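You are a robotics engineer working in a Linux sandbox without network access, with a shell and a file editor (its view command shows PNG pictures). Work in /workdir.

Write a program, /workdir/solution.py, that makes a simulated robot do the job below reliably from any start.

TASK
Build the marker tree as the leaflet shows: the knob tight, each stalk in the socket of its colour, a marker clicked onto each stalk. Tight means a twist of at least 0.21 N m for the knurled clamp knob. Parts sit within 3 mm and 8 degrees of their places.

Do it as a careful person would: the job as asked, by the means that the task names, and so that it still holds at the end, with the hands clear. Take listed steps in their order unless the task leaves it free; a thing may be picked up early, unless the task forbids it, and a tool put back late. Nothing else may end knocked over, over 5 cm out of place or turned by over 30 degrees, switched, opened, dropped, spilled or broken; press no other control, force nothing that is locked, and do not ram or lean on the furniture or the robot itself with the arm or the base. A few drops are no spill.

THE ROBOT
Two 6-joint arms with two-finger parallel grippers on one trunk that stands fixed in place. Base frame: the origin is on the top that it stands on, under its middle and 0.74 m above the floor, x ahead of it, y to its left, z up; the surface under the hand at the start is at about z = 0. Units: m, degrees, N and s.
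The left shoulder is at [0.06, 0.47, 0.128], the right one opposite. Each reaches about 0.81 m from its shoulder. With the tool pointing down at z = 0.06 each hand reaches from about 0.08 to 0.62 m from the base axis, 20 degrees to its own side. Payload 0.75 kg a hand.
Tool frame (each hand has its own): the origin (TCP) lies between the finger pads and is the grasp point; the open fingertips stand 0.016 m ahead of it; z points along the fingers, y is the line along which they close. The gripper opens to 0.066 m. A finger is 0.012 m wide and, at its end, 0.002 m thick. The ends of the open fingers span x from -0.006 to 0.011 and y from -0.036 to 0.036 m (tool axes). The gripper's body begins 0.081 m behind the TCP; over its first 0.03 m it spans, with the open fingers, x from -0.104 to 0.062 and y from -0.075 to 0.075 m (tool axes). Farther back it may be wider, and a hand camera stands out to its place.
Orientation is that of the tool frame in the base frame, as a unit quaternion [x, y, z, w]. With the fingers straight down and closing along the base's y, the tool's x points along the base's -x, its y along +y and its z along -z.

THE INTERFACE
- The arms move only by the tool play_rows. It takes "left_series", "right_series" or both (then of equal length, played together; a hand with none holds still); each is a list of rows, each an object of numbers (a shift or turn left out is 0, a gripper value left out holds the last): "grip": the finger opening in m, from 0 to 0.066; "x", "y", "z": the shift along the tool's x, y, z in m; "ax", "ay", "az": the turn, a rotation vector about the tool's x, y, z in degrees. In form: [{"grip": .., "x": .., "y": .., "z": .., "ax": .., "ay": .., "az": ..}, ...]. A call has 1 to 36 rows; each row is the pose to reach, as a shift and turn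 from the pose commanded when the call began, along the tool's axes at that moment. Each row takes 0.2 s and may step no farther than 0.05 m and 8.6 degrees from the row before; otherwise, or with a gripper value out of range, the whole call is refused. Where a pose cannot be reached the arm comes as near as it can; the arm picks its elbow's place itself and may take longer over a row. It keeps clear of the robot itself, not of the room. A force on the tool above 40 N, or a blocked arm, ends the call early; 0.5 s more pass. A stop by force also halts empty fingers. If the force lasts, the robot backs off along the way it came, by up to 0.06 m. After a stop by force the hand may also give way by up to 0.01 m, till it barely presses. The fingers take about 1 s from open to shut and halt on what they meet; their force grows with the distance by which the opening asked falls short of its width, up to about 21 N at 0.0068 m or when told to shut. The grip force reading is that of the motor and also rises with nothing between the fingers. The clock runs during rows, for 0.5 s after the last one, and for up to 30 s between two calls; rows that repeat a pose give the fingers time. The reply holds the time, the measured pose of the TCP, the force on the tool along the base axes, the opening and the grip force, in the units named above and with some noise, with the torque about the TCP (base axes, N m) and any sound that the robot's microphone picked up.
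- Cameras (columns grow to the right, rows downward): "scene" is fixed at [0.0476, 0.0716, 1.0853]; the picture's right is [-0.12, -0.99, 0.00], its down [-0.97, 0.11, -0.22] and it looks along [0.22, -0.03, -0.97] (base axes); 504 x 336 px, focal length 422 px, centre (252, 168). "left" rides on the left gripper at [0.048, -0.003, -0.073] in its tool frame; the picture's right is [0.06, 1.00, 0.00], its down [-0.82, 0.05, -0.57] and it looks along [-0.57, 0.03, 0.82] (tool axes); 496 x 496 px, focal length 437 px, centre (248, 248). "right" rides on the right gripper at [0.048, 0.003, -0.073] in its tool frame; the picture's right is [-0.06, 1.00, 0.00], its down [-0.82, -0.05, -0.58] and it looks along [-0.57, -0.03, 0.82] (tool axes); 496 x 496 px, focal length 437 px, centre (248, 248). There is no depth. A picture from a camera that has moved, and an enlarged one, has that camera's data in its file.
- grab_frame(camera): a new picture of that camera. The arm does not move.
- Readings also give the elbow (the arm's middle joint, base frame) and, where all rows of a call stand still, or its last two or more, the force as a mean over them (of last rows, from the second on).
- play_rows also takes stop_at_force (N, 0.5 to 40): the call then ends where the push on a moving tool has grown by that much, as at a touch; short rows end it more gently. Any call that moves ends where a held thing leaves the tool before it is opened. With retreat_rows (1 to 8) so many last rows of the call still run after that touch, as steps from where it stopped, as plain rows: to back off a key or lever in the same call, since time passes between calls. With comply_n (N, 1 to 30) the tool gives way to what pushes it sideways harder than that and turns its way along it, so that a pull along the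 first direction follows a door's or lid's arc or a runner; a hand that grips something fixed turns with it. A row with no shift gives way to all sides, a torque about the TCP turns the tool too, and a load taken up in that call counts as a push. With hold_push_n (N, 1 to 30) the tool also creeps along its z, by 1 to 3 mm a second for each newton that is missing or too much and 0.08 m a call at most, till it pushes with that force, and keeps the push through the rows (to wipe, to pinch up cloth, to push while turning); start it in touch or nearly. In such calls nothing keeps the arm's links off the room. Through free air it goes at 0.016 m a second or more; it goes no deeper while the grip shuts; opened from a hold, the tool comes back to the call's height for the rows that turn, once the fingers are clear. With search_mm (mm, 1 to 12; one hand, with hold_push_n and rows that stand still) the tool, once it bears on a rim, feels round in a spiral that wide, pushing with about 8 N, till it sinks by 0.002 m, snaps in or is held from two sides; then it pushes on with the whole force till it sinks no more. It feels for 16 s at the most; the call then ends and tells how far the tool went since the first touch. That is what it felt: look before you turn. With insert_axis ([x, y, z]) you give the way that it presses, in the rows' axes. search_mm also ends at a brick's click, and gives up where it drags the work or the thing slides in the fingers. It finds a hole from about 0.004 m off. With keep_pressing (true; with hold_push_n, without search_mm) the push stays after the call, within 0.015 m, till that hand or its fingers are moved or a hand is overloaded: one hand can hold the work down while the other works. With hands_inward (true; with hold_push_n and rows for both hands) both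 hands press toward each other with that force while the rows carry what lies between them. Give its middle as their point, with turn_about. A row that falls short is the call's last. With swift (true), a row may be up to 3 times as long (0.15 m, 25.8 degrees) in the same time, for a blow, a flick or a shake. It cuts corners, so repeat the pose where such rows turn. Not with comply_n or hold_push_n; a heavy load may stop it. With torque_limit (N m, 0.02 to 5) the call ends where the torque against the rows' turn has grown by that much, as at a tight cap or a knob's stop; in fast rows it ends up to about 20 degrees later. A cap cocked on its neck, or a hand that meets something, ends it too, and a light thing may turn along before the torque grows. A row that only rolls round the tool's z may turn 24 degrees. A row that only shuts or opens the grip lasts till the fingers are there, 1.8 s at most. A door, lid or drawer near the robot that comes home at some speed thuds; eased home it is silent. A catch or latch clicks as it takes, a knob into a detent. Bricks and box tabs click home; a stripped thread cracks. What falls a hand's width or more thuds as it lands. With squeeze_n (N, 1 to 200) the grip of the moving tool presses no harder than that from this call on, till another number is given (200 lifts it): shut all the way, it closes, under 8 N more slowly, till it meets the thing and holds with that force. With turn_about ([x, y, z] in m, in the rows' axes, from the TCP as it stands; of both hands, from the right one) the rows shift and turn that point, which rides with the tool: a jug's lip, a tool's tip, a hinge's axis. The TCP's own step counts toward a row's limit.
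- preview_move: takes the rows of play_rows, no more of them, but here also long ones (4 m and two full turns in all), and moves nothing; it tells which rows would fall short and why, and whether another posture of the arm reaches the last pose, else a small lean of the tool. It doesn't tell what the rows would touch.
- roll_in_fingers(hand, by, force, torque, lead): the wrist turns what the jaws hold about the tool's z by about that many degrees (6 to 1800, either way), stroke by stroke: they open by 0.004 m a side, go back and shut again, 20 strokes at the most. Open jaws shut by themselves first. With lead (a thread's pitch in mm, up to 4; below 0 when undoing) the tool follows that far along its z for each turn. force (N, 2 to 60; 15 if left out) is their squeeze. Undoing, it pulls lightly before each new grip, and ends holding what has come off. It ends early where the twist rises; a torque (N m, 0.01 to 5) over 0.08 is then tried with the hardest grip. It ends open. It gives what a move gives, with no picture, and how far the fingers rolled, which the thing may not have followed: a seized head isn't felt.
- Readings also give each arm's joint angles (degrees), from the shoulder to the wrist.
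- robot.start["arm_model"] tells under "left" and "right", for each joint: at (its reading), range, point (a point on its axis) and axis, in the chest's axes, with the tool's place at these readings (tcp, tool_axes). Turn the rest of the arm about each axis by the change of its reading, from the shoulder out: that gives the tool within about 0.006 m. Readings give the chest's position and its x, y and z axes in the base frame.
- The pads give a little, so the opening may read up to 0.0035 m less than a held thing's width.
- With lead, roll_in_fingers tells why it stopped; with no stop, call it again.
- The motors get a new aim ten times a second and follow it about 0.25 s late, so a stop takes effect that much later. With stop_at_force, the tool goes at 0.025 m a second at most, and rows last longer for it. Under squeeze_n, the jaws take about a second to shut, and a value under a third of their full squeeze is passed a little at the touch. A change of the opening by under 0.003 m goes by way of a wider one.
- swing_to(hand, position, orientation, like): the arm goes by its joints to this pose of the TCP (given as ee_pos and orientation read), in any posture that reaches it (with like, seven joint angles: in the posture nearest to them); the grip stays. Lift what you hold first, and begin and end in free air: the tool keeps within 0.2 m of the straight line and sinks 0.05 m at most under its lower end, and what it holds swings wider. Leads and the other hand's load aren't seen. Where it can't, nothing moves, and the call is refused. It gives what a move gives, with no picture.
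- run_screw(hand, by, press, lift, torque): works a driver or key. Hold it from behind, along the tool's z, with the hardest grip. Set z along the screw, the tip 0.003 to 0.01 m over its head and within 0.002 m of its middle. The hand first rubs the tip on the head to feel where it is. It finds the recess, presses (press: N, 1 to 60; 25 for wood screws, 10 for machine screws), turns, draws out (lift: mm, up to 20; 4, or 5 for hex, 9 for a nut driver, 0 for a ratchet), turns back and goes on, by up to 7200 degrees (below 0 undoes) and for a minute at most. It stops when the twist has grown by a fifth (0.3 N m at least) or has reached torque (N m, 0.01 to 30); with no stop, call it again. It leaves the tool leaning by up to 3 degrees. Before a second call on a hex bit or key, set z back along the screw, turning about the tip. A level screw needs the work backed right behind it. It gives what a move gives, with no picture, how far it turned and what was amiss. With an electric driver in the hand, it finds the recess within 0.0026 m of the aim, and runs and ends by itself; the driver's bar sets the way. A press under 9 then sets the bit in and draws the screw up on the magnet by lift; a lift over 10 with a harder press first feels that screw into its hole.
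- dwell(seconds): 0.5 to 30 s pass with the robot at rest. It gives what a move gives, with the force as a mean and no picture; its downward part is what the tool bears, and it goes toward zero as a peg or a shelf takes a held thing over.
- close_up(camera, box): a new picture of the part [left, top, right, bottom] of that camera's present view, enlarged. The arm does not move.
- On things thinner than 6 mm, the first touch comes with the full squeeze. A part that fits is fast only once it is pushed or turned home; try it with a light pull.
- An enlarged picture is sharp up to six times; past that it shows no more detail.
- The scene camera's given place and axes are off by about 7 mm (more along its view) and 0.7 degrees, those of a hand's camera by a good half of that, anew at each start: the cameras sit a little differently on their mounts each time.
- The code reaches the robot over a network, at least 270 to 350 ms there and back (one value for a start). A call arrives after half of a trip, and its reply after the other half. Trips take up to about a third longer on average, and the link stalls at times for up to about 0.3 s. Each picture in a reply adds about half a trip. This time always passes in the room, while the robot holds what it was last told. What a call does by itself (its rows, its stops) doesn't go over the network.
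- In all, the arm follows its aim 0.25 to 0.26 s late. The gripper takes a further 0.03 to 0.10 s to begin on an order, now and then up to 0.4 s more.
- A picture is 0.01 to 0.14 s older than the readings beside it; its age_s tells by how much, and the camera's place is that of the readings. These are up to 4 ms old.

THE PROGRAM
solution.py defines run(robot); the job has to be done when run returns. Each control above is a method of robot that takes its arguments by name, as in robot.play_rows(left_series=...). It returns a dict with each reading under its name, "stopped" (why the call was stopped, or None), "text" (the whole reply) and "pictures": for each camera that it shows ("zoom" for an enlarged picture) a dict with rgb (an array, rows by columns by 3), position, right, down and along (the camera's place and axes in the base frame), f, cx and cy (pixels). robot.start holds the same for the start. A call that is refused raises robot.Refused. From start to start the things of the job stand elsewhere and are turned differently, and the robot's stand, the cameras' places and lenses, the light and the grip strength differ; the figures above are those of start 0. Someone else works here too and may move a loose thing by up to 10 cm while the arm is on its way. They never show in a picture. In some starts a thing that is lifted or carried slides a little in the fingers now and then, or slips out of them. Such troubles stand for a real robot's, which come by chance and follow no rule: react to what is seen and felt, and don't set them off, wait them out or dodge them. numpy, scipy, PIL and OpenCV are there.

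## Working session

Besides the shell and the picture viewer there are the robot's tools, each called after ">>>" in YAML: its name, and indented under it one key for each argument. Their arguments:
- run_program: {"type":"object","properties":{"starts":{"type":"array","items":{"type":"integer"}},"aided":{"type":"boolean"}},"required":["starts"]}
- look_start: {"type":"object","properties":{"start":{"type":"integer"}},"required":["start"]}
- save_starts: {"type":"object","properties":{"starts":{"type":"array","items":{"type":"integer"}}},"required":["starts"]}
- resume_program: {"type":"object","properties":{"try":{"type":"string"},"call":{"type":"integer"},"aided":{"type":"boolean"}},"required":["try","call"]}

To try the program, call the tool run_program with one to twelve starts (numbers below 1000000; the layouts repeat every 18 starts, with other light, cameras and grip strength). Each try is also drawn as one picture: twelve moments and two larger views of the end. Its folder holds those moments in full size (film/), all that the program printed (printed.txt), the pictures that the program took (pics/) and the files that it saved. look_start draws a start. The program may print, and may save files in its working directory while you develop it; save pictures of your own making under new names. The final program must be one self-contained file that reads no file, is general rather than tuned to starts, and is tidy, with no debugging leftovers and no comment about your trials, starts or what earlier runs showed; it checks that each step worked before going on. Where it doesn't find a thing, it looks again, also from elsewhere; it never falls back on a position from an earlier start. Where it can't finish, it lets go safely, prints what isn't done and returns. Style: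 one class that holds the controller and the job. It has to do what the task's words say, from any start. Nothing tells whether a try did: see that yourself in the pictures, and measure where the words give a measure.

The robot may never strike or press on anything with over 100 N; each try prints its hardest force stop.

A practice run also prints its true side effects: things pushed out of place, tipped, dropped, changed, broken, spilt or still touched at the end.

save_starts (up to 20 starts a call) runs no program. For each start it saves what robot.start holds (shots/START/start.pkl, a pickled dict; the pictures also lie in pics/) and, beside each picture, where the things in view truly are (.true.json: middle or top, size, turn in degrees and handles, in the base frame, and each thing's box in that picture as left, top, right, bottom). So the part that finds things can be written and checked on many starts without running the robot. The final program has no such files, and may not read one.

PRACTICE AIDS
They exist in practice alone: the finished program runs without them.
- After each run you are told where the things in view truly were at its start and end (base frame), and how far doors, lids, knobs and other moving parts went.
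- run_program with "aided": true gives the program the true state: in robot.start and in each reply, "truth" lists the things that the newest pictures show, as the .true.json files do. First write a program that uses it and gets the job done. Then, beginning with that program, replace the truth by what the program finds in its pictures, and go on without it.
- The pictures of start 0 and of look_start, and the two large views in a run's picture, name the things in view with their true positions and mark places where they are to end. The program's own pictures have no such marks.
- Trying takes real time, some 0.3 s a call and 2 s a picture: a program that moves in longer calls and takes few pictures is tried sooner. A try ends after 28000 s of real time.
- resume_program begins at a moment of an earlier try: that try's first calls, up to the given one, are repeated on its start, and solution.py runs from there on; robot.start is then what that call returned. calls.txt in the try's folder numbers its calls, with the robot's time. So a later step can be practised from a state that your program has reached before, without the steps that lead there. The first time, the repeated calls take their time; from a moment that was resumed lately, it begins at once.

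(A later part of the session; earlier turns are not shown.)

>>> run_program:
  starts: [200,201,202,203,204,205,206,207,208,209,210,211]
  aided: false

```text
start 200: the program ran to its end; ended at 1023 s after 474 calls; force stops 0; side effects: none; picture: runs/027_start200/film.png
truly, at the start (base frame, m): marker foot middle [0.221, -0.033, 0.038], turned -91.0 degrees; marker cross middle [0.182, 0.232, 0.011], turned 34.0 degrees; thick washer middle [0.373, 0.285, 0.005], turned 5.0 degrees; marker stalk middle [0.264, -0.303, 0.04], turned -105.0 degrees; marker stalk middle [0.291, -0.202, 0.07], turned -105.0 degrees; marker stalk middle [0.25, -0.353, 0.06], turned -105.0 degrees; marker stalk middle [0.278, -0.252, 0.05], turned -105.0 degrees; knurled clamp knob middle [0.436, 0.103, 0.008], turned 33.0 degrees; reflecting marker middle [0.224, -0.126, 0.016], turned 90.0 degrees; reflecting marker middle [0.332, -0.011, 0.016], turned 33.0 degrees; reflecting marker middle [0.384, -0.41, 0.016], turned -37.0 degrees; reflecting marker middle [0.46, -0.106, 0.016], turned 50.0 degrees; marker rack middle [0.239, -0.269, 0.01], turned -105.0 degrees; leaflet middle [0.604, 0.097, 0.133], turned -91.0 degrees
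truly, at the end (base frame, m): marker foot middle [0.22, -0.031, 0.038], turned -92.0 degrees; marker cross middle [0.223, -0.038, 0.061], turned -93.0 degrees; thick washer middle [0.219, -0.031, 0.064], turned -44.0 degrees; marker stalk middle [0.215, -0.116, 0.089], turned -94.0 degrees; marker stalk middle [0.279, -0.035, 0.119], turned -49.0 degrees; marker stalk middle [0.223, 0.04, 0.109], turned -47.0 degrees; marker stalk middle [0.168, -0.029, 0.099], turned 42.0 degrees; knurled clamp knob middle [0.22, -0.031, 0.077], turned -34.0 degrees; reflecting marker middle [0.279, -0.035, 0.193], turned -16.0 degrees; reflecting marker middle [0.223, 0.04, 0.173], turned 59.0 degrees; reflecting marker middle [0.168, -0.029, 0.153], turned 37.0 degrees; reflecting marker middle [0.215, -0.116, 0.133], turned 61.0 degrees; marker rack middle [0.24, -0.269, 0.01], turned -105.0 degrees
Trouble with the cross on the foot: the cross is not on its seat.
Trouble with the cross on the foot: the cross is not on its seat.
Trouble with the washer on the stud: the washer is not where it was.
The knob holds a twist of 0.35 N m.
The marker tree is built.

start 201: the program ran to its end; ended at 945 s after 439 calls; force stops 0; side effects: none; picture: runs/027_start201/film.png
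truly, at the start (base frame, m): marker foot middle [0.192, -0.022, 0.038], turned -141.0 degrees; marker cross middle [0.381, 0.212, 0.011], turned 177.0 degrees; thick washer middle [0.388, -0.215, 0.005], turned 114.0 degrees; marker stalk middle [0.21, -0.32, 0.04], turned -83.0 degrees; marker stalk middle [0.197, -0.217, 0.07], turned -83.0 degrees; marker stalk middle [0.217, -0.372, 0.06], turned -83.0 degrees; marker stalk middle [0.203, -0.269, 0.05], turned -83.0 degrees; knurled clamp knob middle [0.344, -0.024, 0.008], turned 82.0 degrees; reflecting marker middle [0.292, -0.184, 0.016], turned 146.0 degrees; reflecting marker middle [0.468, -0.337, 0.016], turned 40.0 degrees; reflecting marker middle [0.282, -0.329, 0.016], turned 139.0 degrees; reflecting marker middle [0.355, -0.315, 0.016], turned 118.0 degrees; marker rack middle [0.174, -0.299, 0.01], turned -83.0 degrees; leaflet middle [0.62, -0.012, 0.133], turned -89.0 degrees; tape measure middle [0.625, -0.525, 0.033], turned -70.0 degrees
truly, at the end (base frame, m): marker foot middle [0.191, -0.025, 0.038], turned -142.0 degrees; marker cross middle [0.184, -0.022, 0.061], turned 128.0 degrees; thick washer middle [0.191, -0.025, 0.064], turned -179.0 degrees; marker stalk middle [0.144, -0.061, 0.119], turned 5.0 degrees; marker stalk middle [0.236, -0.081, 0.109], turned -7.0 degrees; marker stalk middle [0.232, 0.007, 0.099], turned 38.0 degrees; knurled clamp knob middle [0.191, -0.025, 0.077], turned 87.0 degrees; reflecting marker middle [0.232, 0.007, 0.153], turned 126.0 degrees; reflecting marker middle [0.139, 0.042, 0.133], turned 123.0 degrees; reflecting marker middle [0.144, -0.061, 0.193], turned 146.0 degrees; reflecting marker middle [0.236, -0.081, 0.173], turned 95.0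 degrees; marker rack middle [0.173, -0.298, 0.01], turned -83.0 degrees
Trouble with the cross on the foot: the cross did not go home.
Trouble with the washer on the stud: the washer is not where it was.
The knob holds a twist of 0.30 N m.
The marker tree is built.

start 202: the program ran to its end; ended at 894 s after 416 calls; force stops 0; side effects: none; picture: runs/027_start202/film.png
truly, at the start (base frame, m): marker foot middle [0.159, 0.019, 0.038], turned -98.0 degrees; marker cross middle [0.332, 0.385, 0.011], turned -41.0 degrees; thick washer middle [0.316, 0.042, 0.005], turned -128.0 degrees; marker stalk middle [0.272, -0.236, 0.04], turned -89.0 degrees; marker stalk middle [0.27, -0.132, 0.07], turned -89.0 degrees; marker stalk middle [0.274, -0.288, 0.06], turned -89.0 degrees; marker stalk middle [0.271, -0.184, 0.05], turned -89.0 degrees; knurled clamp knob middle [0.269, -0.048, 0.008], turned -35.0 degrees; reflecting marker middle [0.326, 0.144, 0.016], turned 38.0 degrees; reflecting marker middle [0.39, 0.093, 0.016], turned -8.0 degrees; reflecting marker middle [0.351, -0.084, 0.016], turned 124.0 degrees; reflecting marker middle [0.109, -0.135, 0.016], turned -119.0 degrees; marker rack middle [0.239, -0.21, 0.01], turned -89.0 degrees; leaflet middle [0.553, 0.015, 0.133], turned -90.0 degrees; tape measure middle [0.575, -0.425, 0.033], turned -70.0 degrees
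truly, at the end (base frame, m): marker foot middle [0.158, 0.014, 0.038], turned -99.0 degrees; marker cross middle [0.161, 0.007, 0.061], turned -96.0 degrees; thick washer middle [0.157, 0.015, 0.064], turned 55.0 degrees; marker stalk middle [0.148, -0.07, 0.089], turned -66.0 degrees; marker stalk middle [0.218, 0.008, 0.119], turned -75.0 degrees; marker stalk middle [0.166, 0.086, 0.109], turned -111.0 degrees; marker stalk middle [0.106, 0.02, 0.099], turned 53.0 degrees; knurled clamp knob middle [0.158, 0.014, 0.077], turned -63.0 degrees; reflecting marker middle [0.166, 0.086, 0.173], turned 47.0 degrees; reflecting marker middle [0.106, 0.02, 0.153], turned 1.0 degrees; reflecting marker middle [0.148, -0.07, 0.133], turned 118.0 degrees; reflecting marker middle [0.218, 0.008, 0.193], turned -35.0 degrees; front plate middle [0.285, -0.91, 0.019], turned -90.0 degrees; plate rest middle [0.285, -0.91, 0.007], turned -90.0 degrees; tape measure middle [0.575, -0.425, 0.033], turned -70.0 degrees; pencil middle [0.595, 0.525, 0.004], turned -78.0 degrees
The knob holds a twist of 0.35 N m.
The marker tree is built.

start 203: the program ran to its end; ended at 1004 s after 480 calls; force stops 0; side effects: none; picture: runs/027_start203/film.png
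truly, at the start (base frame, m): marker foot middle [0.34, -0.056, 0.038], turned -80.0 degrees; marker cross middle [0.111, 0.291, 0.011], turned -150.0 degrees; thick washer middle [0.336, 0.105, 0.005], turned -112.0 degrees; marker stalk middle [0.262, -0.336, 0.04], turned -86.0 degrees; marker stalk middle [0.254, -0.232, 0.07], turned -86.0 degrees; marker stalk middle [0.266, -0.388, 0.06], turned -86.0 degrees; marker stalk middle [0.258, -0.284, 0.05], turned -86.0 degrees; knurled clamp knob middle [0.09, -0.03, 0.008], turned 37.0 degrees; reflecting marker middle [0.388, -0.16, 0.016], turned 76.0 degrees; reflecting marker middle [0.217, -0.038, 0.016], turned -167.0 degrees; reflecting marker middle [0.011, -0.214, 0.016], turned 163.0 degrees; reflecting marker middle [0.407, -0.367, 0.016], turned -72.0 degrees; pencil middle [0.595, 0.425, 0.004], turned -78.0 degrees; marker rack middle [0.228, -0.312, 0.01], turned -86.0 degrees; tape measure middle [0.575, -0.525, 0.033], turned -70.0 degrees
truly, at the end (base frame, m): marker foot middle [0.339, -0.06, 0.038], turned -82.0 degrees; marker cross middle [0.345, -0.056, 0.061], turned 7.0 degrees; thick washer middle [0.338, -0.06, 0.064], turned 29.0 degrees; marker stalk middle [0.423, -0.05, 0.089], turned 55.0 degrees; marker stalk middle [0.332, -0.001, 0.119], turned -24.0 degrees; marker stalk middle [0.267, -0.069, 0.109], turned -12.0 degrees; marker stalk middle [0.345, -0.112, 0.099], turned -25.0 degrees; knurled clamp knob middle [0.339, -0.06, 0.077], turned -175.0 degrees; reflecting marker middle [0.332, -0.001, 0.193], turned 68.0 degrees; reflecting marker middle [0.267, -0.069, 0.173], turned -116.0 degrees; reflecting marker middle [0.345, -0.112, 0.153], turned 38.0 degrees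; reflecting marker middle [0.423, -0.05, 0.133], turned -110.0 degrees; marker rack middle [0.226, -0.312, 0.01], turned -86.0 degrees; tape measure middle [0.575, -0.525, 0.033], turned -70.0 degrees
Trouble with the cross on the foot: the cross is not where it was.
Trouble with the cross on the foot: the cross did not go home.
Trouble with the washer on the stud: the washer did not go home.
The knob holds a twist of 0.38 N m.
Trouble with the yellow stalk in its socket: the yellow stalk did not go home.
The marker tree is built.

start 204: the program ran to its end; ended at 896 s after 420 calls; force stops 0; side effects: none; picture: runs/027_start204/film.png
truly, at the start (base frame, m): marker foot middle [0.187, 0.028, 0.038], turned 69.0 degrees; marker cross middle [0.249, 0.265, 0.011], turned -83.0 degrees; thick washer middle [0.445, 0.108, 0.005], turned -162.0 degrees; marker stalk middle [0.241, -0.221, 0.04], turned -82.0 degrees; marker stalk middle [0.227, -0.118, 0.07], turned -82.0 degrees; marker stalk middle [0.248, -0.273, 0.06], turned -82.0 degrees; marker stalk middle [0.234, -0.17, 0.05], turned -82.0 degrees; knurled clamp knob middle [0.317, -0.034, 0.008], turned 10.0 degrees; reflecting marker middle [0.294, -0.344, 0.016], turned -127.0 degrees; reflecting marker middle [0.375, -0.024, 0.016], turned -95.0 degrees; reflecting marker middle [0.369, -0.122, 0.016], turned -72.0 degrees; leaflet middle [0.611, 0.158, 0.133], turned -92.0 degrees; marker rack middle [0.205, -0.2, 0.01], turned -82.0 degrees
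truly, at the end (base frame, m): marker foot middle [0.187, 0.026, 0.038], turned 69.0 degrees; marker cross middle [0.188, 0.018, 0.061], turned -112.0 degrees; thick washer middle [0.187, 0.025, 0.064], turned -155.0 degrees; marker stalk middle [0.156, -0.054, 0.089], turned -81.0 degrees; marker stalk middle [0.243, 0.003, 0.119], turned -52.0 degrees; marker stalk middle [0.213, 0.092, 0.109], turned -6.0 degrees; marker stalk middle [0.139, 0.045, 0.099], turned 53.0 degrees; knurled clamp knob middle [0.187, 0.026, 0.077], turned -61.0 degrees; reflecting marker middle [0.243, 0.003, 0.193], turned -163.0 degrees; reflecting marker middle [0.139, 0.045, 0.153], turned 166.0 degrees; reflecting marker middle [0.156, -0.054, 0.133], turned -87.0 degrees; reflecting marker middle [0.213, 0.092, 0.173], turned -93.0 degrees; front plate middle [0.335, -0.91, 0.019], turned -90.0 degrees; plate rest middle [0.335, -0.91, 0.007], turned -90.0 degrees
Trouble with the cross on the foot: the cross did not go home.
The knob holds a twist of 0.33 N m.
The marker tree is built.

start 205: the program ran to its end; ended at 939 s after 445 calls; force stops 0; side effects: none; picture: runs/027_start205/film.png
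truly, at the start (base frame, m): marker foot middle [0.196, 0.005, 0.038], turned -85.0 degrees; marker cross middle [0.173, 0.311, 0.011], turned -74.0 degrees; thick washer middle [0.363, 0.191, 0.005], turned -49.0 degrees; marker stalk middle [0.18, -0.216, 0.04], turned -88.0 degrees; marker stalk middle [0.176, -0.113, 0.07], turned -88.0 degrees; marker stalk middle [0.182, -0.268, 0.06], turned -88.0 degrees; marker stalk middle [0.178, -0.165, 0.05], turned -88.0 degrees; knurled clamp knob middle [0.311, -0.128, 0.008], turned 167.0 degrees; reflecting marker middle [0.089, -0.009, 0.016], turned -166.0 degrees; reflecting marker middle [0.334, -0.072, 0.016], turned -77.0 degrees; reflecting marker middle [0.361, -0.349, 0.016], turned 9.0 degrees; reflecting marker middle [0.004, -0.179, 0.011], turned -85.0 degrees; leaflet middle [0.509, 0.142, 0.133], turned -87.0 degrees; marker rack middle [0.146, -0.192, 0.01], turned -88.0 degrees; tape measure middle [0.525, -0.475, 0.033], turned -70.0 degrees
truly, at the end (base frame, m): marker foot middle [0.195, 0.008, 0.038], turned -84.0 degrees; marker cross middle [0.2, 0.001, 0.061], turned -83.0 degrees; thick washer middle [0.195, 0.007, 0.064], turned 16.0 degrees; marker stalk middle [0.205, -0.077, 0.089], turned -83.0 degrees; marker stalk middle [0.255, 0.014, 0.119], turned -27.0 degrees; marker stalk middle [0.188, 0.079, 0.109], turned -84.0 degrees; marker stalk middle [0.144, 0.001, 0.099], turned 51.0 degrees; knurled clamp knob middle [0.195, 0.008, 0.077], turned 98.0 degrees; reflecting marker middle [0.144, 0.001, 0.153], turned 141.0 degrees; reflecting marker middle [0.205, -0.077, 0.133], turned -100.0 degrees; reflecting marker middle [0.188, 0.079, 0.173], turned 1.0 degrees; reflecting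 marker middle [0.255, 0.014, 0.193], turned -8.0 degrees; tape measure middle [0.525, -0.475, 0.033], turned -70.0 degrees; pencil middle [0.545, 0.475, 0.004], turned -78.0 degrees; masking tape middle [0.535, -0.73, 0.013], turned -90.0 degrees
Trouble with the knob on the stud: the knob is not where it was.
The knob holds a twist of 0.32 N m.
The marker tree is built.

start 206: the program ran to its end; ended at 1192 s after 523 calls; force stops 0; side effects: none; picture: runs/027_start206/film.png
truly, at the start (base frame, m): marker foot middle [0.183, -0.059, 0.038], turned 48.0 degrees; marker cross middle [0.176, 0.216, 0.011], turned -125.0 degrees; thick washer middle [0.419, 0.183, 0.005], turned 97.0 degrees; marker stalk middle [0.323, -0.353, 0.04], turned -87.0 degrees; marker stalk middle [0.318, -0.249, 0.07], turned -87.0 degrees; marker stalk middle [0.325, -0.405, 0.06], turned -87.0 degrees; marker stalk middle [0.32, -0.301, 0.05], turned -87.0 degrees; knurled clamp knob middle [0.416, -0.143, 0.008], turned 173.0 degrees; reflecting marker middle [0.463, -0.252, 0.016], turned 73.0 degrees; reflecting marker middle [0.13, -0.314, 0.016], turned 130.0 degrees; reflecting marker middle [0.319, -0.146, 0.016], turned 149.0 degrees; reflecting marker middle [0.199, -0.28, 0.016], turned -161.0 degrees; marker rack middle [0.289, -0.329, 0.01], turned -87.0 degrees; pencil middle [0.645, 0.375, 0.004], turned -78.0 degrees; leaflet middle [0.608, -0.092, 0.133], turned -86.0 degrees; tape measure middle [0.625, -0.575, 0.033], turned -70.0 degrees
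truly, at the end (base frame, m): marker foot middle [0.182, -0.064, 0.038], turned 46.0 degrees; marker cross middle [0.18, -0.071, 0.061], turned -137.0 degrees; thick washer middle [0.182, -0.064, 0.064], turned -149.0 degrees; marker stalk middle [0.119, -0.122, 0.089], turned 74.0 degrees; marker stalk middle [0.336, -0.003, 0.007], turned 131.0 degrees; marker stalk middle [0.234, -0.015, 0.109], turned -77.0 degrees; marker stalk middle [0.147, -0.026, 0.099], turned 43.0 degrees; knurled clamp knob middle [0.182, -0.064, 0.077], turned 161.0 degrees; reflecting marker middle [0.119, -0.122, 0.133], turned 161.0 degrees; reflecting marker middle [0.234, -0.015, 0.173], turned 113.0 degrees; reflecting marker middle [0.147, -0.026, 0.153], turned 132.0 degrees; reflecting marker middle [0.299, -0.142, 0.011], turned -97.0 degrees; marker rack middle [0.288, -0.329, 0.01], turned -87.0 degrees
Trouble with the cross on the foot: the cross is not on its seat.
The knob holds a twist of 0.35 N m.
Trouble with a marker on the green stalk: a straight move leads out of reach.
Trouble with a marker on the green stalk: the first marker did not go home.
Trouble with a marker on the green stalk: the first marker did not go home.
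Trouble with a marker on the green stalk: the first marker did not go home.
The green stalk is no longer on the tree.
Trouble with the green stalk in its socket: the first marker rests otherwise than it seemed.
Trouble with the green stalk in its socket: a pose is out of reach.
Trouble with the green stalk in its socket: a pose is out of reach.
Trouble with the green stalk in its socket: a pose is out of reach.
Trouble with the green stalk in its socket: a pose is out of reach.
Trouble with the green stalk in its socket: a pose is out of reach.
Trouble with the green stalk in its socket: a pose is out of reach.
Trouble with the green stalk in its socket: a pose is out of reach.
Trouble with the green stalk in its socket: a pose is out of reach.
Trouble with the green stalk in its socket: a pose is out of reach.
Trouble with the green stalk in its socket: a pose is out of reach.
Trouble with the green stalk in its socket: a pose is out of reach.
Trouble with the green stalk in its socket: a pose is out of reach.
Trouble with the green stalk in its socket: a pose is out of reach.
Not done: the green stalk in its socket; a marker on the green stalk.

start 207: the program ran to its end; ended at 1083 s after 533 calls; force stops 0; side effects: none; picture: runs/027_start207/film.png
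truly, at the start (base frame, m): marker foot middle [0.298, 0.161, 0.038], turned 106.0 degrees; marker cross middle [0.184, 0.333, 0.011], turned -2.0 degrees; thick washer middle [0.167, 0.163, 0.005], turned -87.0 degrees; marker stalk middle [0.227, -0.146, 0.04], turned -75.0 degrees; marker stalk middle [0.2, -0.046, 0.07], turned -75.0 degrees; marker stalk middle [0.24, -0.197, 0.06], turned -75.0 degrees; marker stalk middle [0.214, -0.096, 0.05], turned -75.0 degrees; knurled clamp knob middle [0.304, -0.17, 0.008], turned -78.0 degrees; reflecting marker middle [0.295, 0.057, 0.016], turned -88.0 degrees; reflecting marker middle [0.452, -0.243, 0.016], turned -42.0 degrees; reflecting marker middle [0.267, -0.275, 0.016], turned 66.0 degrees; reflecting marker middle [0.22, -0.269, 0.016], turned -90.0 degrees; leaflet middle [0.518, 0.072, 0.133], turned -91.0 degrees; marker rack middle [0.189, -0.129, 0.01], turned -75.0 degrees; tape measure middle [0.575, -0.425, 0.033], turned -70.0 degrees
truly, at the end (base frame, m): marker foot middle [0.296, 0.164, 0.038], turned 104.0 degrees; marker cross middle [0.302, 0.169, 0.061], turned 15.0 degrees; thick washer middle [0.297, 0.164, 0.064], turned -105.0 degrees; marker stalk middle [0.379, 0.185, 0.089], turned -30.0 degrees; marker stalk middle [0.281, 0.222, 0.119], turned -32.0 degrees; marker stalk middle [0.227, 0.145, 0.109], turned -16.0 degrees; marker stalk middle [0.31, 0.113, 0.099], turned -151.0 degrees; knurled clamp knob middle [0.296, 0.164, 0.077], turned -119.0 degrees; reflecting marker middle [0.31, 0.113, 0.153], turned -119.0 degrees; reflecting marker middle [0.227, 0.145, 0.173], turned -58.0 degrees; reflecting marker middle [0.281, 0.222, 0.193], turned 20.0 degrees; reflecting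 marker middle [0.379, 0.185, 0.133], turned -1.0 degrees; front plate middle [0.285, -0.91, 0.019], turned -90.0 degrees; plate rest middle [0.285, -0.91, 0.007], turned -90.0 degrees; tape measure middle [0.575, -0.425, 0.033], turned -70.0 degrees
The knob holds a twist of 0.40 N m.
Trouble with the red stalk in its socket: a straight move leads out of reach.
Trouble with the blue stalk in its socket: the blue stalk did not go home.
Trouble with a marker on the yellow stalk: the yellow stalk is not where it was.
The marker tree is built.

start 208: the program ran to its end; ended at 929 s after 421 calls; force stops 0; side effects: none; picture: runs/027_start208/film.png
truly, at the start (base frame, m): marker foot middle [0.184, 0.005, 0.038], turned 23.0 degrees; marker cross middle [0.312, 0.273, 0.011], turned -86.0 degrees; thick washer middle [0.328, 0.015, 0.005], turned -44.0 degrees; marker stalk middle [0.327, -0.267, 0.04], turned -82.0 degrees; marker stalk middle [0.312, -0.164, 0.07], turned -82.0 degrees; marker stalk middle [0.334, -0.319, 0.06], turned -82.0 degrees; marker stalk middle [0.32, -0.216, 0.05], turned -82.0 degrees; knurled clamp knob middle [0.384, 0.033, 0.008], turned -153.0 degrees; reflecting marker middle [0.152, -0.32, 0.016], turned 53.0 degrees; reflecting marker middle [0.316, 0.077, 0.016], turned 57.0 degrees; reflecting marker middle [0.15, -0.135, 0.016], turned -155.0 degrees; reflecting marker middle [0.399, -0.064, 0.016], turned -25.0 degrees; marker rack middle [0.291, -0.246, 0.01], turned -82.0 degrees; leaflet middle [0.603, 0.039, 0.133], turned -91.0 degrees; tape measure middle [0.625, -0.475, 0.033], turned -70.0 degrees
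truly, at the end (base frame, m): marker foot middle [0.184, 0.005, 0.038], turned 22.0 degrees; marker cross middle [0.19, 0.001, 0.061], turned -69.0 degrees; thick washer middle [0.184, 0.006, 0.064], turned -20.0 degrees; marker stalk middle [0.214, -0.074, 0.089], turned 66.0 degrees; marker stalk middle [0.24, 0.027, 0.119], turned -114.0 degrees; marker stalk middle [0.159, 0.073, 0.109], turned -10.0 degrees; marker stalk middle [0.135, -0.013, 0.099], turned 50.0 degrees; knurled clamp knob middle [0.184, 0.005, 0.077], turned 119.0 degrees; reflecting marker middle [0.159, 0.073, 0.173], turned 42.0 degrees; reflecting marker middle [0.214, -0.074, 0.133], turned 78.0 degrees; reflecting marker middle [0.24, 0.027, 0.193], turned -89.0 degrees; reflecting marker middle [0.135, -0.013, 0.153], turned -19.0 degrees; marker rack middle [0.292, -0.244, 0.01], turned -82.0 degrees
The knob holds a twist of 0.30 N m.
The marker tree is built.

start 209: the program ran to its end; ended at 888 s after 405 calls; force stops 0; side effects: none; picture: runs/027_start209/film.png
truly, at the start (base frame, m): marker foot middle [0.239, 0.049, 0.038], turned 85.0 degrees; marker cross middle [0.22, 0.334, 0.011], turned -19.0 degrees; thick washer middle [0.243, 0.145, 0.005], turned 13.0 degrees; marker stalk middle [0.261, -0.231, 0.04], turned -80.0 degrees; marker stalk middle [0.243, -0.129, 0.07], turned -80.0 degrees; marker stalk middle [0.27, -0.282, 0.06], turned -80.0 degrees; marker stalk middle [0.252, -0.18, 0.05], turned -80.0 degrees; knurled clamp knob middle [0.434, 0.108, 0.008], turned 139.0 degrees; reflecting marker middle [0.374, 0.06, 0.016], turned 33.0 degrees; reflecting marker middle [0.286, 0.206, 0.016], turned -139.0 degrees;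 reflecting marker middle [0.47, -0.145, 0.016], turned 172.0 degrees; reflecting marker middle [0.357, -0.115, 0.016], turned 91.0 degrees; marker rack middle [0.224, -0.211, 0.01], turned -80.0 degrees; leaflet middle [0.587, 0.143, 0.133], turned -96.0 degrees
truly, at the end (base frame, m): marker foot middle [0.238, 0.052, 0.038], turned 85.0 degrees; marker cross middle [0.242, 0.045, 0.061], turned -94.0 degrees; thick washer middle [0.239, 0.052, 0.064], turned 41.0 degrees; marker stalk middle [0.232, -0.033, 0.089], turned -79.0 degrees; marker stalk middle [0.298, 0.047, 0.119], turned -94.0 degrees; marker stalk middle [0.244, 0.124, 0.109], turned 10.0 degrees; marker stalk middle [0.187, 0.055, 0.099], turned 41.0 degrees; knurled clamp knob middle [0.238, 0.052, 0.077], turned 91.0 degrees; reflecting marker middle [0.244, 0.124, 0.173], turned 73.0 degrees; reflecting marker middle [0.298, 0.047, 0.193], turned -143.0 degrees; reflecting marker middle [0.232, -0.033, 0.133], turned -117.0 degrees; reflecting marker middle [0.187, 0.055, 0.153], turned 71.0 degrees; front plate middle [0.335, -0.91, 0.019], turned -90.0 degrees; plate rest middle [0.335, -0.91, 0.007], turned -90.0 degrees
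The knob holds a twist of 0.38 N m.
The marker tree is built.

start 210: the program ran to its end; ended at 942 s after 389 calls; force stops 0; side effects: none; picture: runs/027_start210/film.png
truly, at the start (base frame, m): marker foot middle [0.269, 0.167, 0.038], turned -104.0 degrees; marker cross middle [0.258, 0.382, 0.011], turned 110.0 degrees; thick washer middle [0.387, 0.225, 0.005], turned -131.0 degrees; marker stalk middle [0.273, -0.206, 0.04], turned -90.0 degrees; marker stalk middle [0.273, -0.102, 0.07], turned -90.0 degrees; marker stalk middle [0.273, -0.258, 0.06], turned -90.0 degrees; marker stalk middle [0.273, -0.154, 0.05], turned -90.0 degrees; knurled clamp knob middle [0.105, -0.155, 0.008], turned -129.0 degrees; reflecting marker middle [0.341, -0.043, 0.016], turned 104.0 degrees; reflecting marker middle [0.334, -0.243, 0.016], turned -69.0 degrees; reflecting marker middle [0.31, 0.028, 0.016], turned 123.0 degrees; reflecting marker middle [0.338, -0.127, 0.016], turned 133.0 degrees; leaflet middle [0.535, 0.043, 0.133], turned -88.0 degrees; marker rack middle [0.24, -0.18, 0.01], turned -90.0 degrees; tape measure middle [0.575, -0.425, 0.033], turned -70.0 degrees
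truly, at the end (base frame, m): marker foot middle [0.267, 0.169, 0.038], turned -106.0 degrees; marker cross middle [0.26, 0.167, 0.061], turned 164.0 degrees; thick washer middle [0.267, 0.169, 0.064], turned -88.0 degrees; marker stalk middle [0.185, 0.192, 0.089], turned -165.0 degrees; marker stalk middle [0.251, 0.111, 0.119], turned -76.0 degrees; marker stalk middle [0.337, 0.15, 0.109], turned 60.0 degrees; marker stalk middle [0.451, -0.334, 0.044], turned 0.0 degrees; knurled clamp knob middle [0.267, 0.169, 0.077], turned 179.0 degrees; reflecting marker middle [0.341, -0.043, 0.016], turned 104.0 degrees; reflecting marker middle [0.334, -0.243, 0.016], turned -69.0 degrees; reflecting marker middle [0.31, 0.028, 0.016], turned 123.0 degrees; reflecting marker middle [0.338, -0.127, 0.016], turned 133.0 degrees; front plate middle [0.285, -0.91, 0.019], turned -90.0 degrees; plate rest middle [0.285, -0.91, 0.007], turned -90.0 degrees; tape measure middle [0.575, -0.425, 0.033], turned -70.0 degrees; pencil middle [0.595, 0.525, 0.004], turned -78.0 degrees
The knob holds a twist of 0.33 N m.
Trouble with the red stalk in its socket: the red stalk did not go home.
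Trouble with the yellow stalk in its socket: the yellow stalk is held up on its way down.
Trouble with the yellow stalk in its socket: the yellow stalk has to be taken anew.
Trouble with the blue stalk in its socket: the blue stalk did not go home.
Trouble with the yellow stalk in its socket: no hand can bring the yellow stalk to its seat.
Trouble with the yellow stalk in its socket: no hand can bring the yellow stalk to its seat.
Trouble with the yellow stalk in its socket: no hand can bring the yellow stalk to its seat.
Trouble with the yellow stalk in its socket: no hand can bring the yellow stalk to its seat.
Trouble with the yellow stalk in its socket: no hand can bring the yellow stalk to its seat.
Trouble with the yellow stalk in its socket: no hand can bring the yellow stalk to its seat.
Trouble with the yellow stalk in its socket: no hand can bring the yellow stalk to its seat.
Trouble with the yellow stalk in its socket: no hand can bring the yellow stalk to its seat.
Trouble with the yellow stalk in its socket: no hand can bring the yellow stalk to its seat.
Trouble with the yellow stalk in its socket: no hand can bring the yellow stalk to its seat.
Trouble with the yellow stalk in its socket: no hand can bring the yellow stalk to its seat.
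Trouble with the yellow stalk in its socket: no hand can bring the yellow stalk to its seat.
Not done: the yellow stalk in its socket; a marker on the red stalk; a marker on the yellow stalk; a marker on the blue stalk; a marker on the green stalk.

start 211: the program ran to its end; ended at 870 s after 408 calls; force stops 0; side effects: none; picture: runs/027_start211/film.png
truly, at the start (base frame, m): marker foot middle [0.199, 0.024, 0.038], turned 9.0 degrees; thick washer middle [0.329, 0.25, 0.005], turned 51.0 degrees; marker stalk middle [0.185, -0.224, 0.04], turned -91.0 degrees; marker stalk middle [0.186, -0.12, 0.07], turned -91.0 degrees; marker stalk middle [0.184, -0.276, 0.06], turned -91.0 degrees; marker stalk middle [0.185, -0.172, 0.05], turned -91.0 degrees; knurled clamp knob middle [0.309, 0.027, 0.008], turned 166.0 degrees; reflecting marker middle [0.302, -0.159, 0.016], turned -165.0 degrees; reflecting marker middle [0.4, -0.174, 0.016], turned 39.0 degrees; reflecting marker middle [0.22, -0.377, 0.016], turned -174.0 degrees; reflecting marker middle [0.353, -0.173, 0.016], turned -92.0 degrees; leaflet middle [0.541, 0.022, 0.133], turned -91.0 degrees; marker rack middle [0.152, -0.198, 0.01], turned -91.0 degrees; tape measure middle [0.575, -0.425, 0.033], turned -70.0 degrees
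truly, at the end (base frame, m): marker foot middle [0.198, 0.026, 0.038], turned 9.0 degrees; marker cross middle [0.192, 0.021, 0.061], turned -171.0 degrees; thick washer middle [0.198, 0.026, 0.064], turned 15.0 degrees; marker stalk middle [0.114, 0.012, 0.089], turned -156.0 degrees; marker stalk middle [0.208, -0.034, 0.119], turned -81.0 degrees; marker stalk middle [0.269, 0.037, 0.109], turned -110.0 degrees; marker stalk middle [0.19, 0.077, 0.099], turned -141.0 degrees; knurled clamp knob middle [0.198, 0.026, 0.077], turned 36.0 degrees; reflecting marker middle [0.208, -0.034, 0.193], turned -81.0 degrees; reflecting marker middle [0.19, 0.077, 0.153], turned 108.0 degrees; reflecting marker middle [0.114, 0.012, 0.133], turned -180.0 degrees; reflecting marker middle [0.269, 0.037, 0.173], turned -22.0 degrees; front plate middle [0.285, -0.91, 0.019], turned -90.0 degrees; plate rest middle [0.285, -0.91, 0.007], turned -90.0 degrees; tape measure middle [0.575, -0.425, 0.033], turned -70.0 degrees
The knob holds a twist of 0.37 N m.
The marker tree is built.
```

```bash
cd /workdir; f=runs/027_start206/dev.txt; n=$(grep -n "STEP a marker on the green" $f | head -1 | cut -d: -f1); tail -n +$n $f | grep -vE "see l? ?r? (rack|foot|cross|washer|knob|left|right)|move " | grep -E "STEP|FAIL|PLAN|GRASP|LINED|LOWERED|SEAT|advance|steer|find|heard|green|first|passed|stopped" | head -120 | cut -c1-170
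```

```text
[404 t908 r1374] STEP a marker on the green stalk
[404 t908 r1375] PLAN first marker right 1.8 tilt 15 [ 201.5 -277.4   -0.1]
[407 t916 r1382]   see r first marker True sup 0.78 chi 2 [ 0.7 -0.7 -0.6 -0.  -0.1 -0. ] [ 201.6 -277.4   -0.1]
[407 t916 r1382]   see r first marker True sup 0.79 chi 1 [ 0.8 -0.7 -0.8  0.  -0.   0. ] [ 202.3 -278.2   -0.1]
[407 t916 r1383]   find r first marker False
[409 t919 r1387]   see r first marker True sup 0.93 chi 5 [ 1.  -0.1 -0.5  0.1  0.  -0. ] [ 201.6 -277.4   -0.1]
[411 t922 r1390]   see r first marker True sup 0.98 chi 10 [-0.6 -0.1  1.2  0.  -0.   0. ] [ 201.6 -277.4   -0.1]
[412 t924 r1391] steer [ 3.1  2.9 -6.9  0.2 -0.   0. ] -> [ 0.   0.7  0.2 -0.1 -0.3  0.3]
[413 t926 r1393] GRASP open 23.2 [ 1.5  1.6 -1.1 -0.  -0.  -0.3]
[415 t929 r1396]   see r first marker True sup 0.87 chi 0 [ 0.9  0.1  0.2  0.3 -0.9 -0. ] [ 201.9 -280.7   33.2]
[417 t934 r1404]   see r first marker False sup 0.14 chi 0 [ 0. -0.  0.  0.  0. -0.] [ 224.4 -103.6  227.5]
[417 t934 r1404]   see r first marker False sup -1.00 chi 61 [ 0. -0.  0.  0.  0. -0.] [ 224.4 -103.6  227.5]
[417 t934 r1405]   see r first marker True sup 0.98 chi 0 [ 0.7 -0.   2.1  0.   0.1  0. ] [228.5 -96.9 230.7]
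[417 t934 r1405]   see r first marker True sup 0.95 chi 0 [ 1.1 -0.   2.2  0.   0.1  0. ] [229.9 -94.7 232. ]
[417 t934 r1405]   see r first marker True sup 0.99 chi 0 [ 1.5 -0.   2.1  0.   0.1  0. ] [231.1 -92.7 233.6]
[417 t934 r1406]   see r first marker True sup 0.96 chi 1 [ 1.9 -0.   2.   0.   0.1  0. ] [232.2 -90.9 235.5]
[417 t934 r1406]   see r first marker True sup 0.78 chi 0 [ 0.1 -0.1  2.  -0.1  0.8  0. ] [227.  -99.4 229.8]
[417 t934 r1407]   see r green True sup 0.82 chi 3 [-0.3 -0.3 -0.9 -0.1  0.3 -0. ] [ 224.2 -103.5   55.2]
[419 t940 r1413]   see r first marker True sup 1.00 chi 0 [ 0.  0.  0. -0.  0. -0.] [231.4 -92.2 276.4]
[419 t940 r1413] STEP a marker on the green stalk
[421 t945 r1419]   see r first marker True sup 0.92 chi 1 [ 0.  0.  0. -0.  0. -0.] [ 225.1 -101.6  228.6]
[423 t949 r1427]   see r first marker True sup 0.95 chi 1 [ 0.  0.  0. -0.  0. -0.] [ 226.  -105.   204.3]
[424 t953 r1435] steer [-1.9  2.2 -8.  -0.7  1.   0.3] -> [ 0.3 -0.4  1.3 -0.  -0.   0.2]
[425 t955 r1437] steer [ 0.3 -0.4 -6.3 -0.  -0.   0.2] -> [ 0.5 -1.  -1.1 -0.1 -0.3 -0.1]
[426 t955 r1438]   see r first marker True sup 0.91 chi 0 [ 0.  0.  0. -0.  0. -0.] [ 224.2 -102.   189.8]
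[427 t958 r1442] steer [ 0.1 -1.6 -3.3  0.  -0.2 -0. ] -> [ 0.6  0.9 -3.7 -0.4  0.1 -0. ]
[428 t960 r1444] steer [ 0.6  0.9 -3.5 -0.4  0.1 -0. ] -> [ 0.1  0.5  0.9  0.1 -0.  -0. ]
[428 t960 r1444] LINED True [-0.1 -0.5  8.9 -0.1  0.   0. ] open 22.6 lead 2.5
[429 t961 r1445] advance -5.0 [ 0.3  0.6 -6.1] [0.6, 2.3, 3.4]
[430 t962 r1447] advance -3.5 [-0.1  0.3 -2.6] [1.9, 2.0, 3.4]
[431 t964 r1450] advance -3.5 [ 0.6  0.1 -1.3] [1.8, 6.3, 10.6]
[432 t965 r1455] advance -3.5 [ 0.2 -0.4 -0.1] [1.4, 6.7, 13.7]
[433 t966 r1460] advance -3.5 [ 0.3 -0.2 -0.1] [1.6, 5.0, 16.1]
[434 t968 r1465] advance -3.5 [ 0.5 -0.5 -0.1] [0.9, 6.0, 18.9]
[435 t969 r1469] advance -3.5 [ 0.3 -0.6  0. ] [1.5, 4.9, 22.2]
[435 t969 r1469] LOWERED [ 2.4 -0.6 -1.4  1.3 -1.1 -0.1] open 22.6 [1.5, 4.9, 22.2]
[436 t969 r1471]   see r first marker True sup 0.97 chi 0 [ 0.  0.  0. -0.  0. -0.] [ 226.4 -103.8  175.2]
[436 t969 r1471] FAIL the first marker did not go home
[438 t973 r1481]   see r first marker True sup 0.95 chi 0 [ 0.  0.  0. -0.  0. -0.] [ 227.3 -105.6  216.8]
[438 t973 r1481] STEP inspect
[442 t988 r1500]   see l green True sup 0.76 chi 1 [-0.3  0.  -0.1 -0.4  0.3  0. ] [ 225.1 -103.7   55.2]
[442 t988 r1502]   see l green True sup 0.78 chi 0 [-0.  0. -0. -0.  0.  0.] [ 225.2 -103.7   55.1]
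[442 t988 r1503] STEP a marker on the green stalk
[445 t1004 r1520]   see r first marker True sup 0.96 chi 1 [ 0. -0.  0.  0.  0.  0.] [ 220.9 -106.5  231. ]
[447 t1008 r1525]   see r first marker True sup 0.95 chi 1 [ 0. -0.  0.  0.  0.  0.] [ 223.4 -107.9  204. ]
[448 t1011 r1529] steer [ 1.4  0.8 -8.  -0.3 -0.2  0.3] -> [-1.2 -0.2  1.1 -0.4  0.1  0.3]
[449 t1013 r1530] steer [-1.3 -0.1 -6.2 -0.4  0.1  0.3] -> [ 0.3  0.3  1.  -0.  -0.6  0.1]
[450 t1013 r1532]   see r first marker True sup 0.96 chi 0 [ 0. -0.  0.  0.  0.  0.] [ 224.8 -107.4  186.6]
[450 t1013 r1533] LINED True [-0.  -0.7 10.2 -0.1  0.7 -0. ] open 22.4 lead 3.1
[451 t1017 r1535] advance -5.0 [ 0.8 -0.6 -3.7] [1.0, 2.9, 3.3]
[452 t1018 r1537] advance -4.42695389473613 [-0.1  0.2 -4.2] [1.0, 2.2, 1.6]
[453 t1019 r1539] advance -3.5 [ 0.4  0.6 -1.9] [0.8, 1.6, 4.1]
[454 t1021 r1541] advance -3.5 [-0.8  0.2 -1.5] [3.7, 6.4, 10.9]
[455 t1022 r1546] advance -3.5 [-0.4  0.4 -0. ] [3.2, 4.7, 14.7]
[456 t1023 r1552] advance -3.5 [-0.1  0.1  0.1] [3.5, 4.0, 16.7]
[457 t1025 r1556] advance -3.5 [-0.8 -0.4 -2.4] [1.8, 3.3, 14.5]
[457 t1025 r1556] LOWERED [-2.  -0.5 -3.5  1.2  0.5  2.1] open 22.0 [1.8, 3.3, 14.5]
[458 t1025 r1559]   see r first marker True sup 0.59 chi 0 [ 0. -0. -0.  0. -0.  0.] [ 224.1 -106.6  172.4]
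[458 t1025 r1559]   see r first marker True sup 0.96 chi 0 [ 0.3 -0.   1.6  0.  -0.1 -0. ] [ 224.5 -106.6  174.1]
[458 t1025 r1559] FAIL the first marker did not go home
[460 t1029 r1572]   see r first marker True sup 0.96 chi 0 [ 0.  0. -0. -0.  0.  0.] [ 222.4 -107.3  214. ]
[460 t1029 r1572] STEP a marker on the green stalk
[462 t1033 r1580]   see r first marker True sup 1.00 chi 0 [-0. -0.  0.  0. -0. -0.] [ 227.1 -106.2  231.3]
[463 t1037 r1588] play_rows  heard: thud, thud
[464 t1037 r1590]   see r first marker True sup 1.00 chi 0 [-0. -0.  0.  0. -0. -0.] [ 228.  -105.3  197.6]
[465 t1041 r1595] steer [-1.3  0.1 -7.6  0.  -0.2  0.2] -> [ 0.6  0.2  1.   0.2 -0.3  0.2]
[466 t1043 r1597] steer [ 0.6  0.2 -2.9  0.2 -0.3  0.2] -> [ 1.4 -0.3  0.8  0.  -0.2 -0.1]
[467 t1043 r1599]   see r first marker True sup 1.00 chi 0 [-0. -0.  0.  0. -0. -0.] [ 224.7 -105.1  185.2]
[468 t1047 r1605] steer [ 1.6  0.2 -0.   0.1 -0.1 -0.2] -> [ 0.6 -0.   1.   0.1  0.2 -0.2]
[468 t1047 r1605] LINED True [-0.6 -0.1  7.5 -0.1 -0.2  0.2] open 21.9 lead 3.9
[469 t1048 r1607] advance -5.0 [ 0.5  0.2 -3.8] [1.5, 2.0, 1.9]
[470 t1049 r1609] advance -3.5 [-0.1  0.1 -2.6] [2.8, 1.1, 2.8]
[471 t1051 r1611] advance -3.5 [-0.3 -0.3 -2.8] [1.4, 1.4, 2.5]
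[472 t1052 r1612] advance -3.5 [ 0.7  0.7 -2.9] [0.4, 1.5, 3.1]
[472 t1052 r1612] LOWERED [ 1.5  1.7 -4.6  0.3 -0.6 -1.9] open 21.9 [0.4, 1.5, 3.1]
[473 t1052 r1614]   see r first marker True sup 1.00 chi 0 [ 0. -0.  0.  0. -0. -0.] [ 227.  -104.3  171.5]
[473 t1052 r1614] FAIL the first marker did not go home
[475 t1056 r1619]   see r first marker True sup 1.00 chi 0 [ 0. -0.  0.  0. -0. -0.] [ 224.2 -106.4  215.3]
[475 t1056 r1619] STEP inspect
[478 t1067 r1635]   see l green False sup 0.07 chi 3 [-0. -0. -0. -0.  0.  0.] [ 225.2 -103.9   55.1]
[478 t1067 r1637]   see l green False sup 0.07 chi 3 [-0. -0. -0.  0. -0.  0.] [ 225.2 -103.9   55. ]
[478 t1067 r1638]   see l green False sup 0.07 chi 3 [-0. -0.  0.  0. -0.  0.] [ 225.3 -103.9   55. ]
[480 t1075 r1649]   see l green False sup 0.12 chi 4 [ 0.  0.  0. -0. -0. -0.] [ 225.2 -103.9   55. ]
[480 t1075 r1651]   see l green False sup 0.12 chi 4 [0. 0. 0. 0. 0. 0.] [ 225.2 -103.9   55. ]
[480 t1075 r1652]   see l green False sup 0.12 chi 4 [0. 0. 0. 0. 0. 0.] [ 225.1 -103.9   55. ]
[483 t1092 r1675]   see r green False sup 0.04 chi 3 [ 0.  0.  0. -0. -0. -0.] [ 225.2 -103.8   55. ]
[483 t1092 r1677]   see r green False sup 0.04 chi 3 [-0.  0.  0. -0.  0.  0.] [ 225.2 -103.8   55. ]
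[483 t1092 r1678]   see r green False sup 0.11 chi 13 [-0. -0.  0. -0.  0.  0.] [ 225.1 -103.9   55. ]
[485 t1099 r1690]   see r green False sup 0.05 chi 1 [ 0. -0.  0.  0. -0. -0.] [ 225.2 -103.9   55. ]
[485 t1099 r1692]   see r green False sup 0.06 chi 0 [ 0.  0.  0.  0. -0.  0.] [ 225.1 -103.9   55. ]
[485 t1099 r1693]   see r green False sup 0.06 chi 1 [ 0.  0.  0.  0. -0.  0.] [ 225.2 -103.8   55. ]
[485 t1099 r1693] STEP the green stalk in its socket
[487 t1110 r1710]   see r first marker True sup 0.97 chi 0 [ 0.  0.  0. -0. -0.  0.] [ 300.8 -143.8   44.3]
[489 t1113 r1715]   see r first marker True sup 0.97 chi 0 [ 0.  0.  0. -0. -0.  0.] [ 297.3 -143.5   10.2]
[490 t1116 r1717] steer [ 2.7  3.5 -4.   0.3 -0.1 -0.4] -> [ 0.9 -1.2  0.1  0.2 -0.1 -0.6]
[491 t1117 r1718] steer [ 0.9 -1.2 -1.2  0.2 -0.1 -0.6] -> [ 1.5 -1.3  0.9  0.1 -0.1 -0.5]
[492 t1117 r1720]   see r first marker True sup 0.93 chi 0 [ 0.  0.  0. -0. -0.  0.] [ 298.2 -139.2    3.9]
[493 t1119 r1721] steer [ 1.8 -0.8  0.   0.2 -0.2 -0.5] -> [-0.2 -0.1  0.5  0.1 -0.2 -0.1]
[493 t1119 r1721] LINED True [ 0.2  0.1  3.3 -0.1  0.2  0.1] open 21.7 lead 6.2
[494 t1120 r1723] advance -3.5 [-0.1  0.6 -1.1] [-0.5, 1.5, 2.7]
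[495 t1121 r1724] advance -3.5 [ 0.1 -0.6 -2.5] [0.5, 1.3, 4.7]
[496 t1123 r1725] advance -3.5 [ 0.  -0.1 -0.2] [-1.3, -1.2, 7.8]
[496 t1123 r1725] LOWERED [ 0.1 -0.  -0.5  0.1  0.3 -0.1] open 21.7 [-1.3, -1.2, 7.8]
[499 t1127 r1730]   see r first marker True sup 0.29 chi 0 [ 6.  -2.9 -0.1  0.  -0.   0. ] [ 306.  -137.9   -0. ]
[499 t1127 r1731]   see r first marker True sup 0.29 chi 0 [ 6.  -2.9 -0.1  0.  -0.   0. ] [ 306.2 -137.8   -0. ]
[499 t1127 r1731]   find r first marker True [ 286.3 -141.5    6.7] tilt 73 sup 0.83
[499 t1127 r1731] FAIL the first marker rests otherwise than it seemed
[501 t1134 r1735] STEP the green stalk in its socket
[504 t1139 r1742]   see r first marker True sup 0.82 chi 3 [ 0.   0.7  1.  -0.1 -0.   0.1] [ 287.3 -140.8    7. ]
[504 t1139 r1746]   find r green True [294.1 -39.4   6.2] tilt 93 sup 0.86
[504 t1139 r1747] PLAN green right 10.0 tilt 75 [294.1 -39.4   6.2]
[504 t1139 r1747] FAIL a pose is out of reach
[506 t1151 r1754] STEP the green stalk in its socket
[506 t1151 r1755] PLAN green right 10.0 tilt 75 [294.1 -39.4   6.2]
[506 t1151 r1755] FAIL a pose is out of reach
[508 t1156 r1758] STEP the green stalk in its socket
[508 t1156 r1759] PLAN green right 10.0 tilt 75 [294.1 -39.4   6.2]
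[508 t1156 r1759] FAIL a pose is out of reach
[510 t1160 r1763] STEP the green stalk in its socket
[510 t1160 r1763] PLAN green right 10.0 tilt 75 [294.1 -39.4   6.2]
```

```bash
cd /workdir; export OMP_NUM_THREADS=1 OPENBLAS_NUM_THREADS=1 PYTHONPATH=$PYTHONPATH:/workdir/dev; cat dev/m.py; python3 dev/m.py 027_start206 415,417,421,426,436,458 3 600
```

```text
import sys,glob
sys.path.insert(0,'/workdir/dev')
from mont import mont
d=glob.glob(f'/workdir/runs/{sys.argv[1]}')[0];fs=[]
for x in sys.argv[2].split(','):
    fs+=[f'{d}/o{int(x):03d}.jpg'] if x.isdigit() else sorted(glob.glob(f'{d}/pics/{int(x[1:]):03d}_*.png'))[:1] if x[0]=='p' else glob.glob(f'{d}/film/*')[:0]+[sorted(glob.glob(f'{d}/film/*.png'))[int(x[1:])]]
mont(fs,'/workdir/v/m.png',int(sys.argv[3]) if len(sys.argv)>3 else 2,int(sys.argv[4]) if len(sys.argv)>4 else 740)
```

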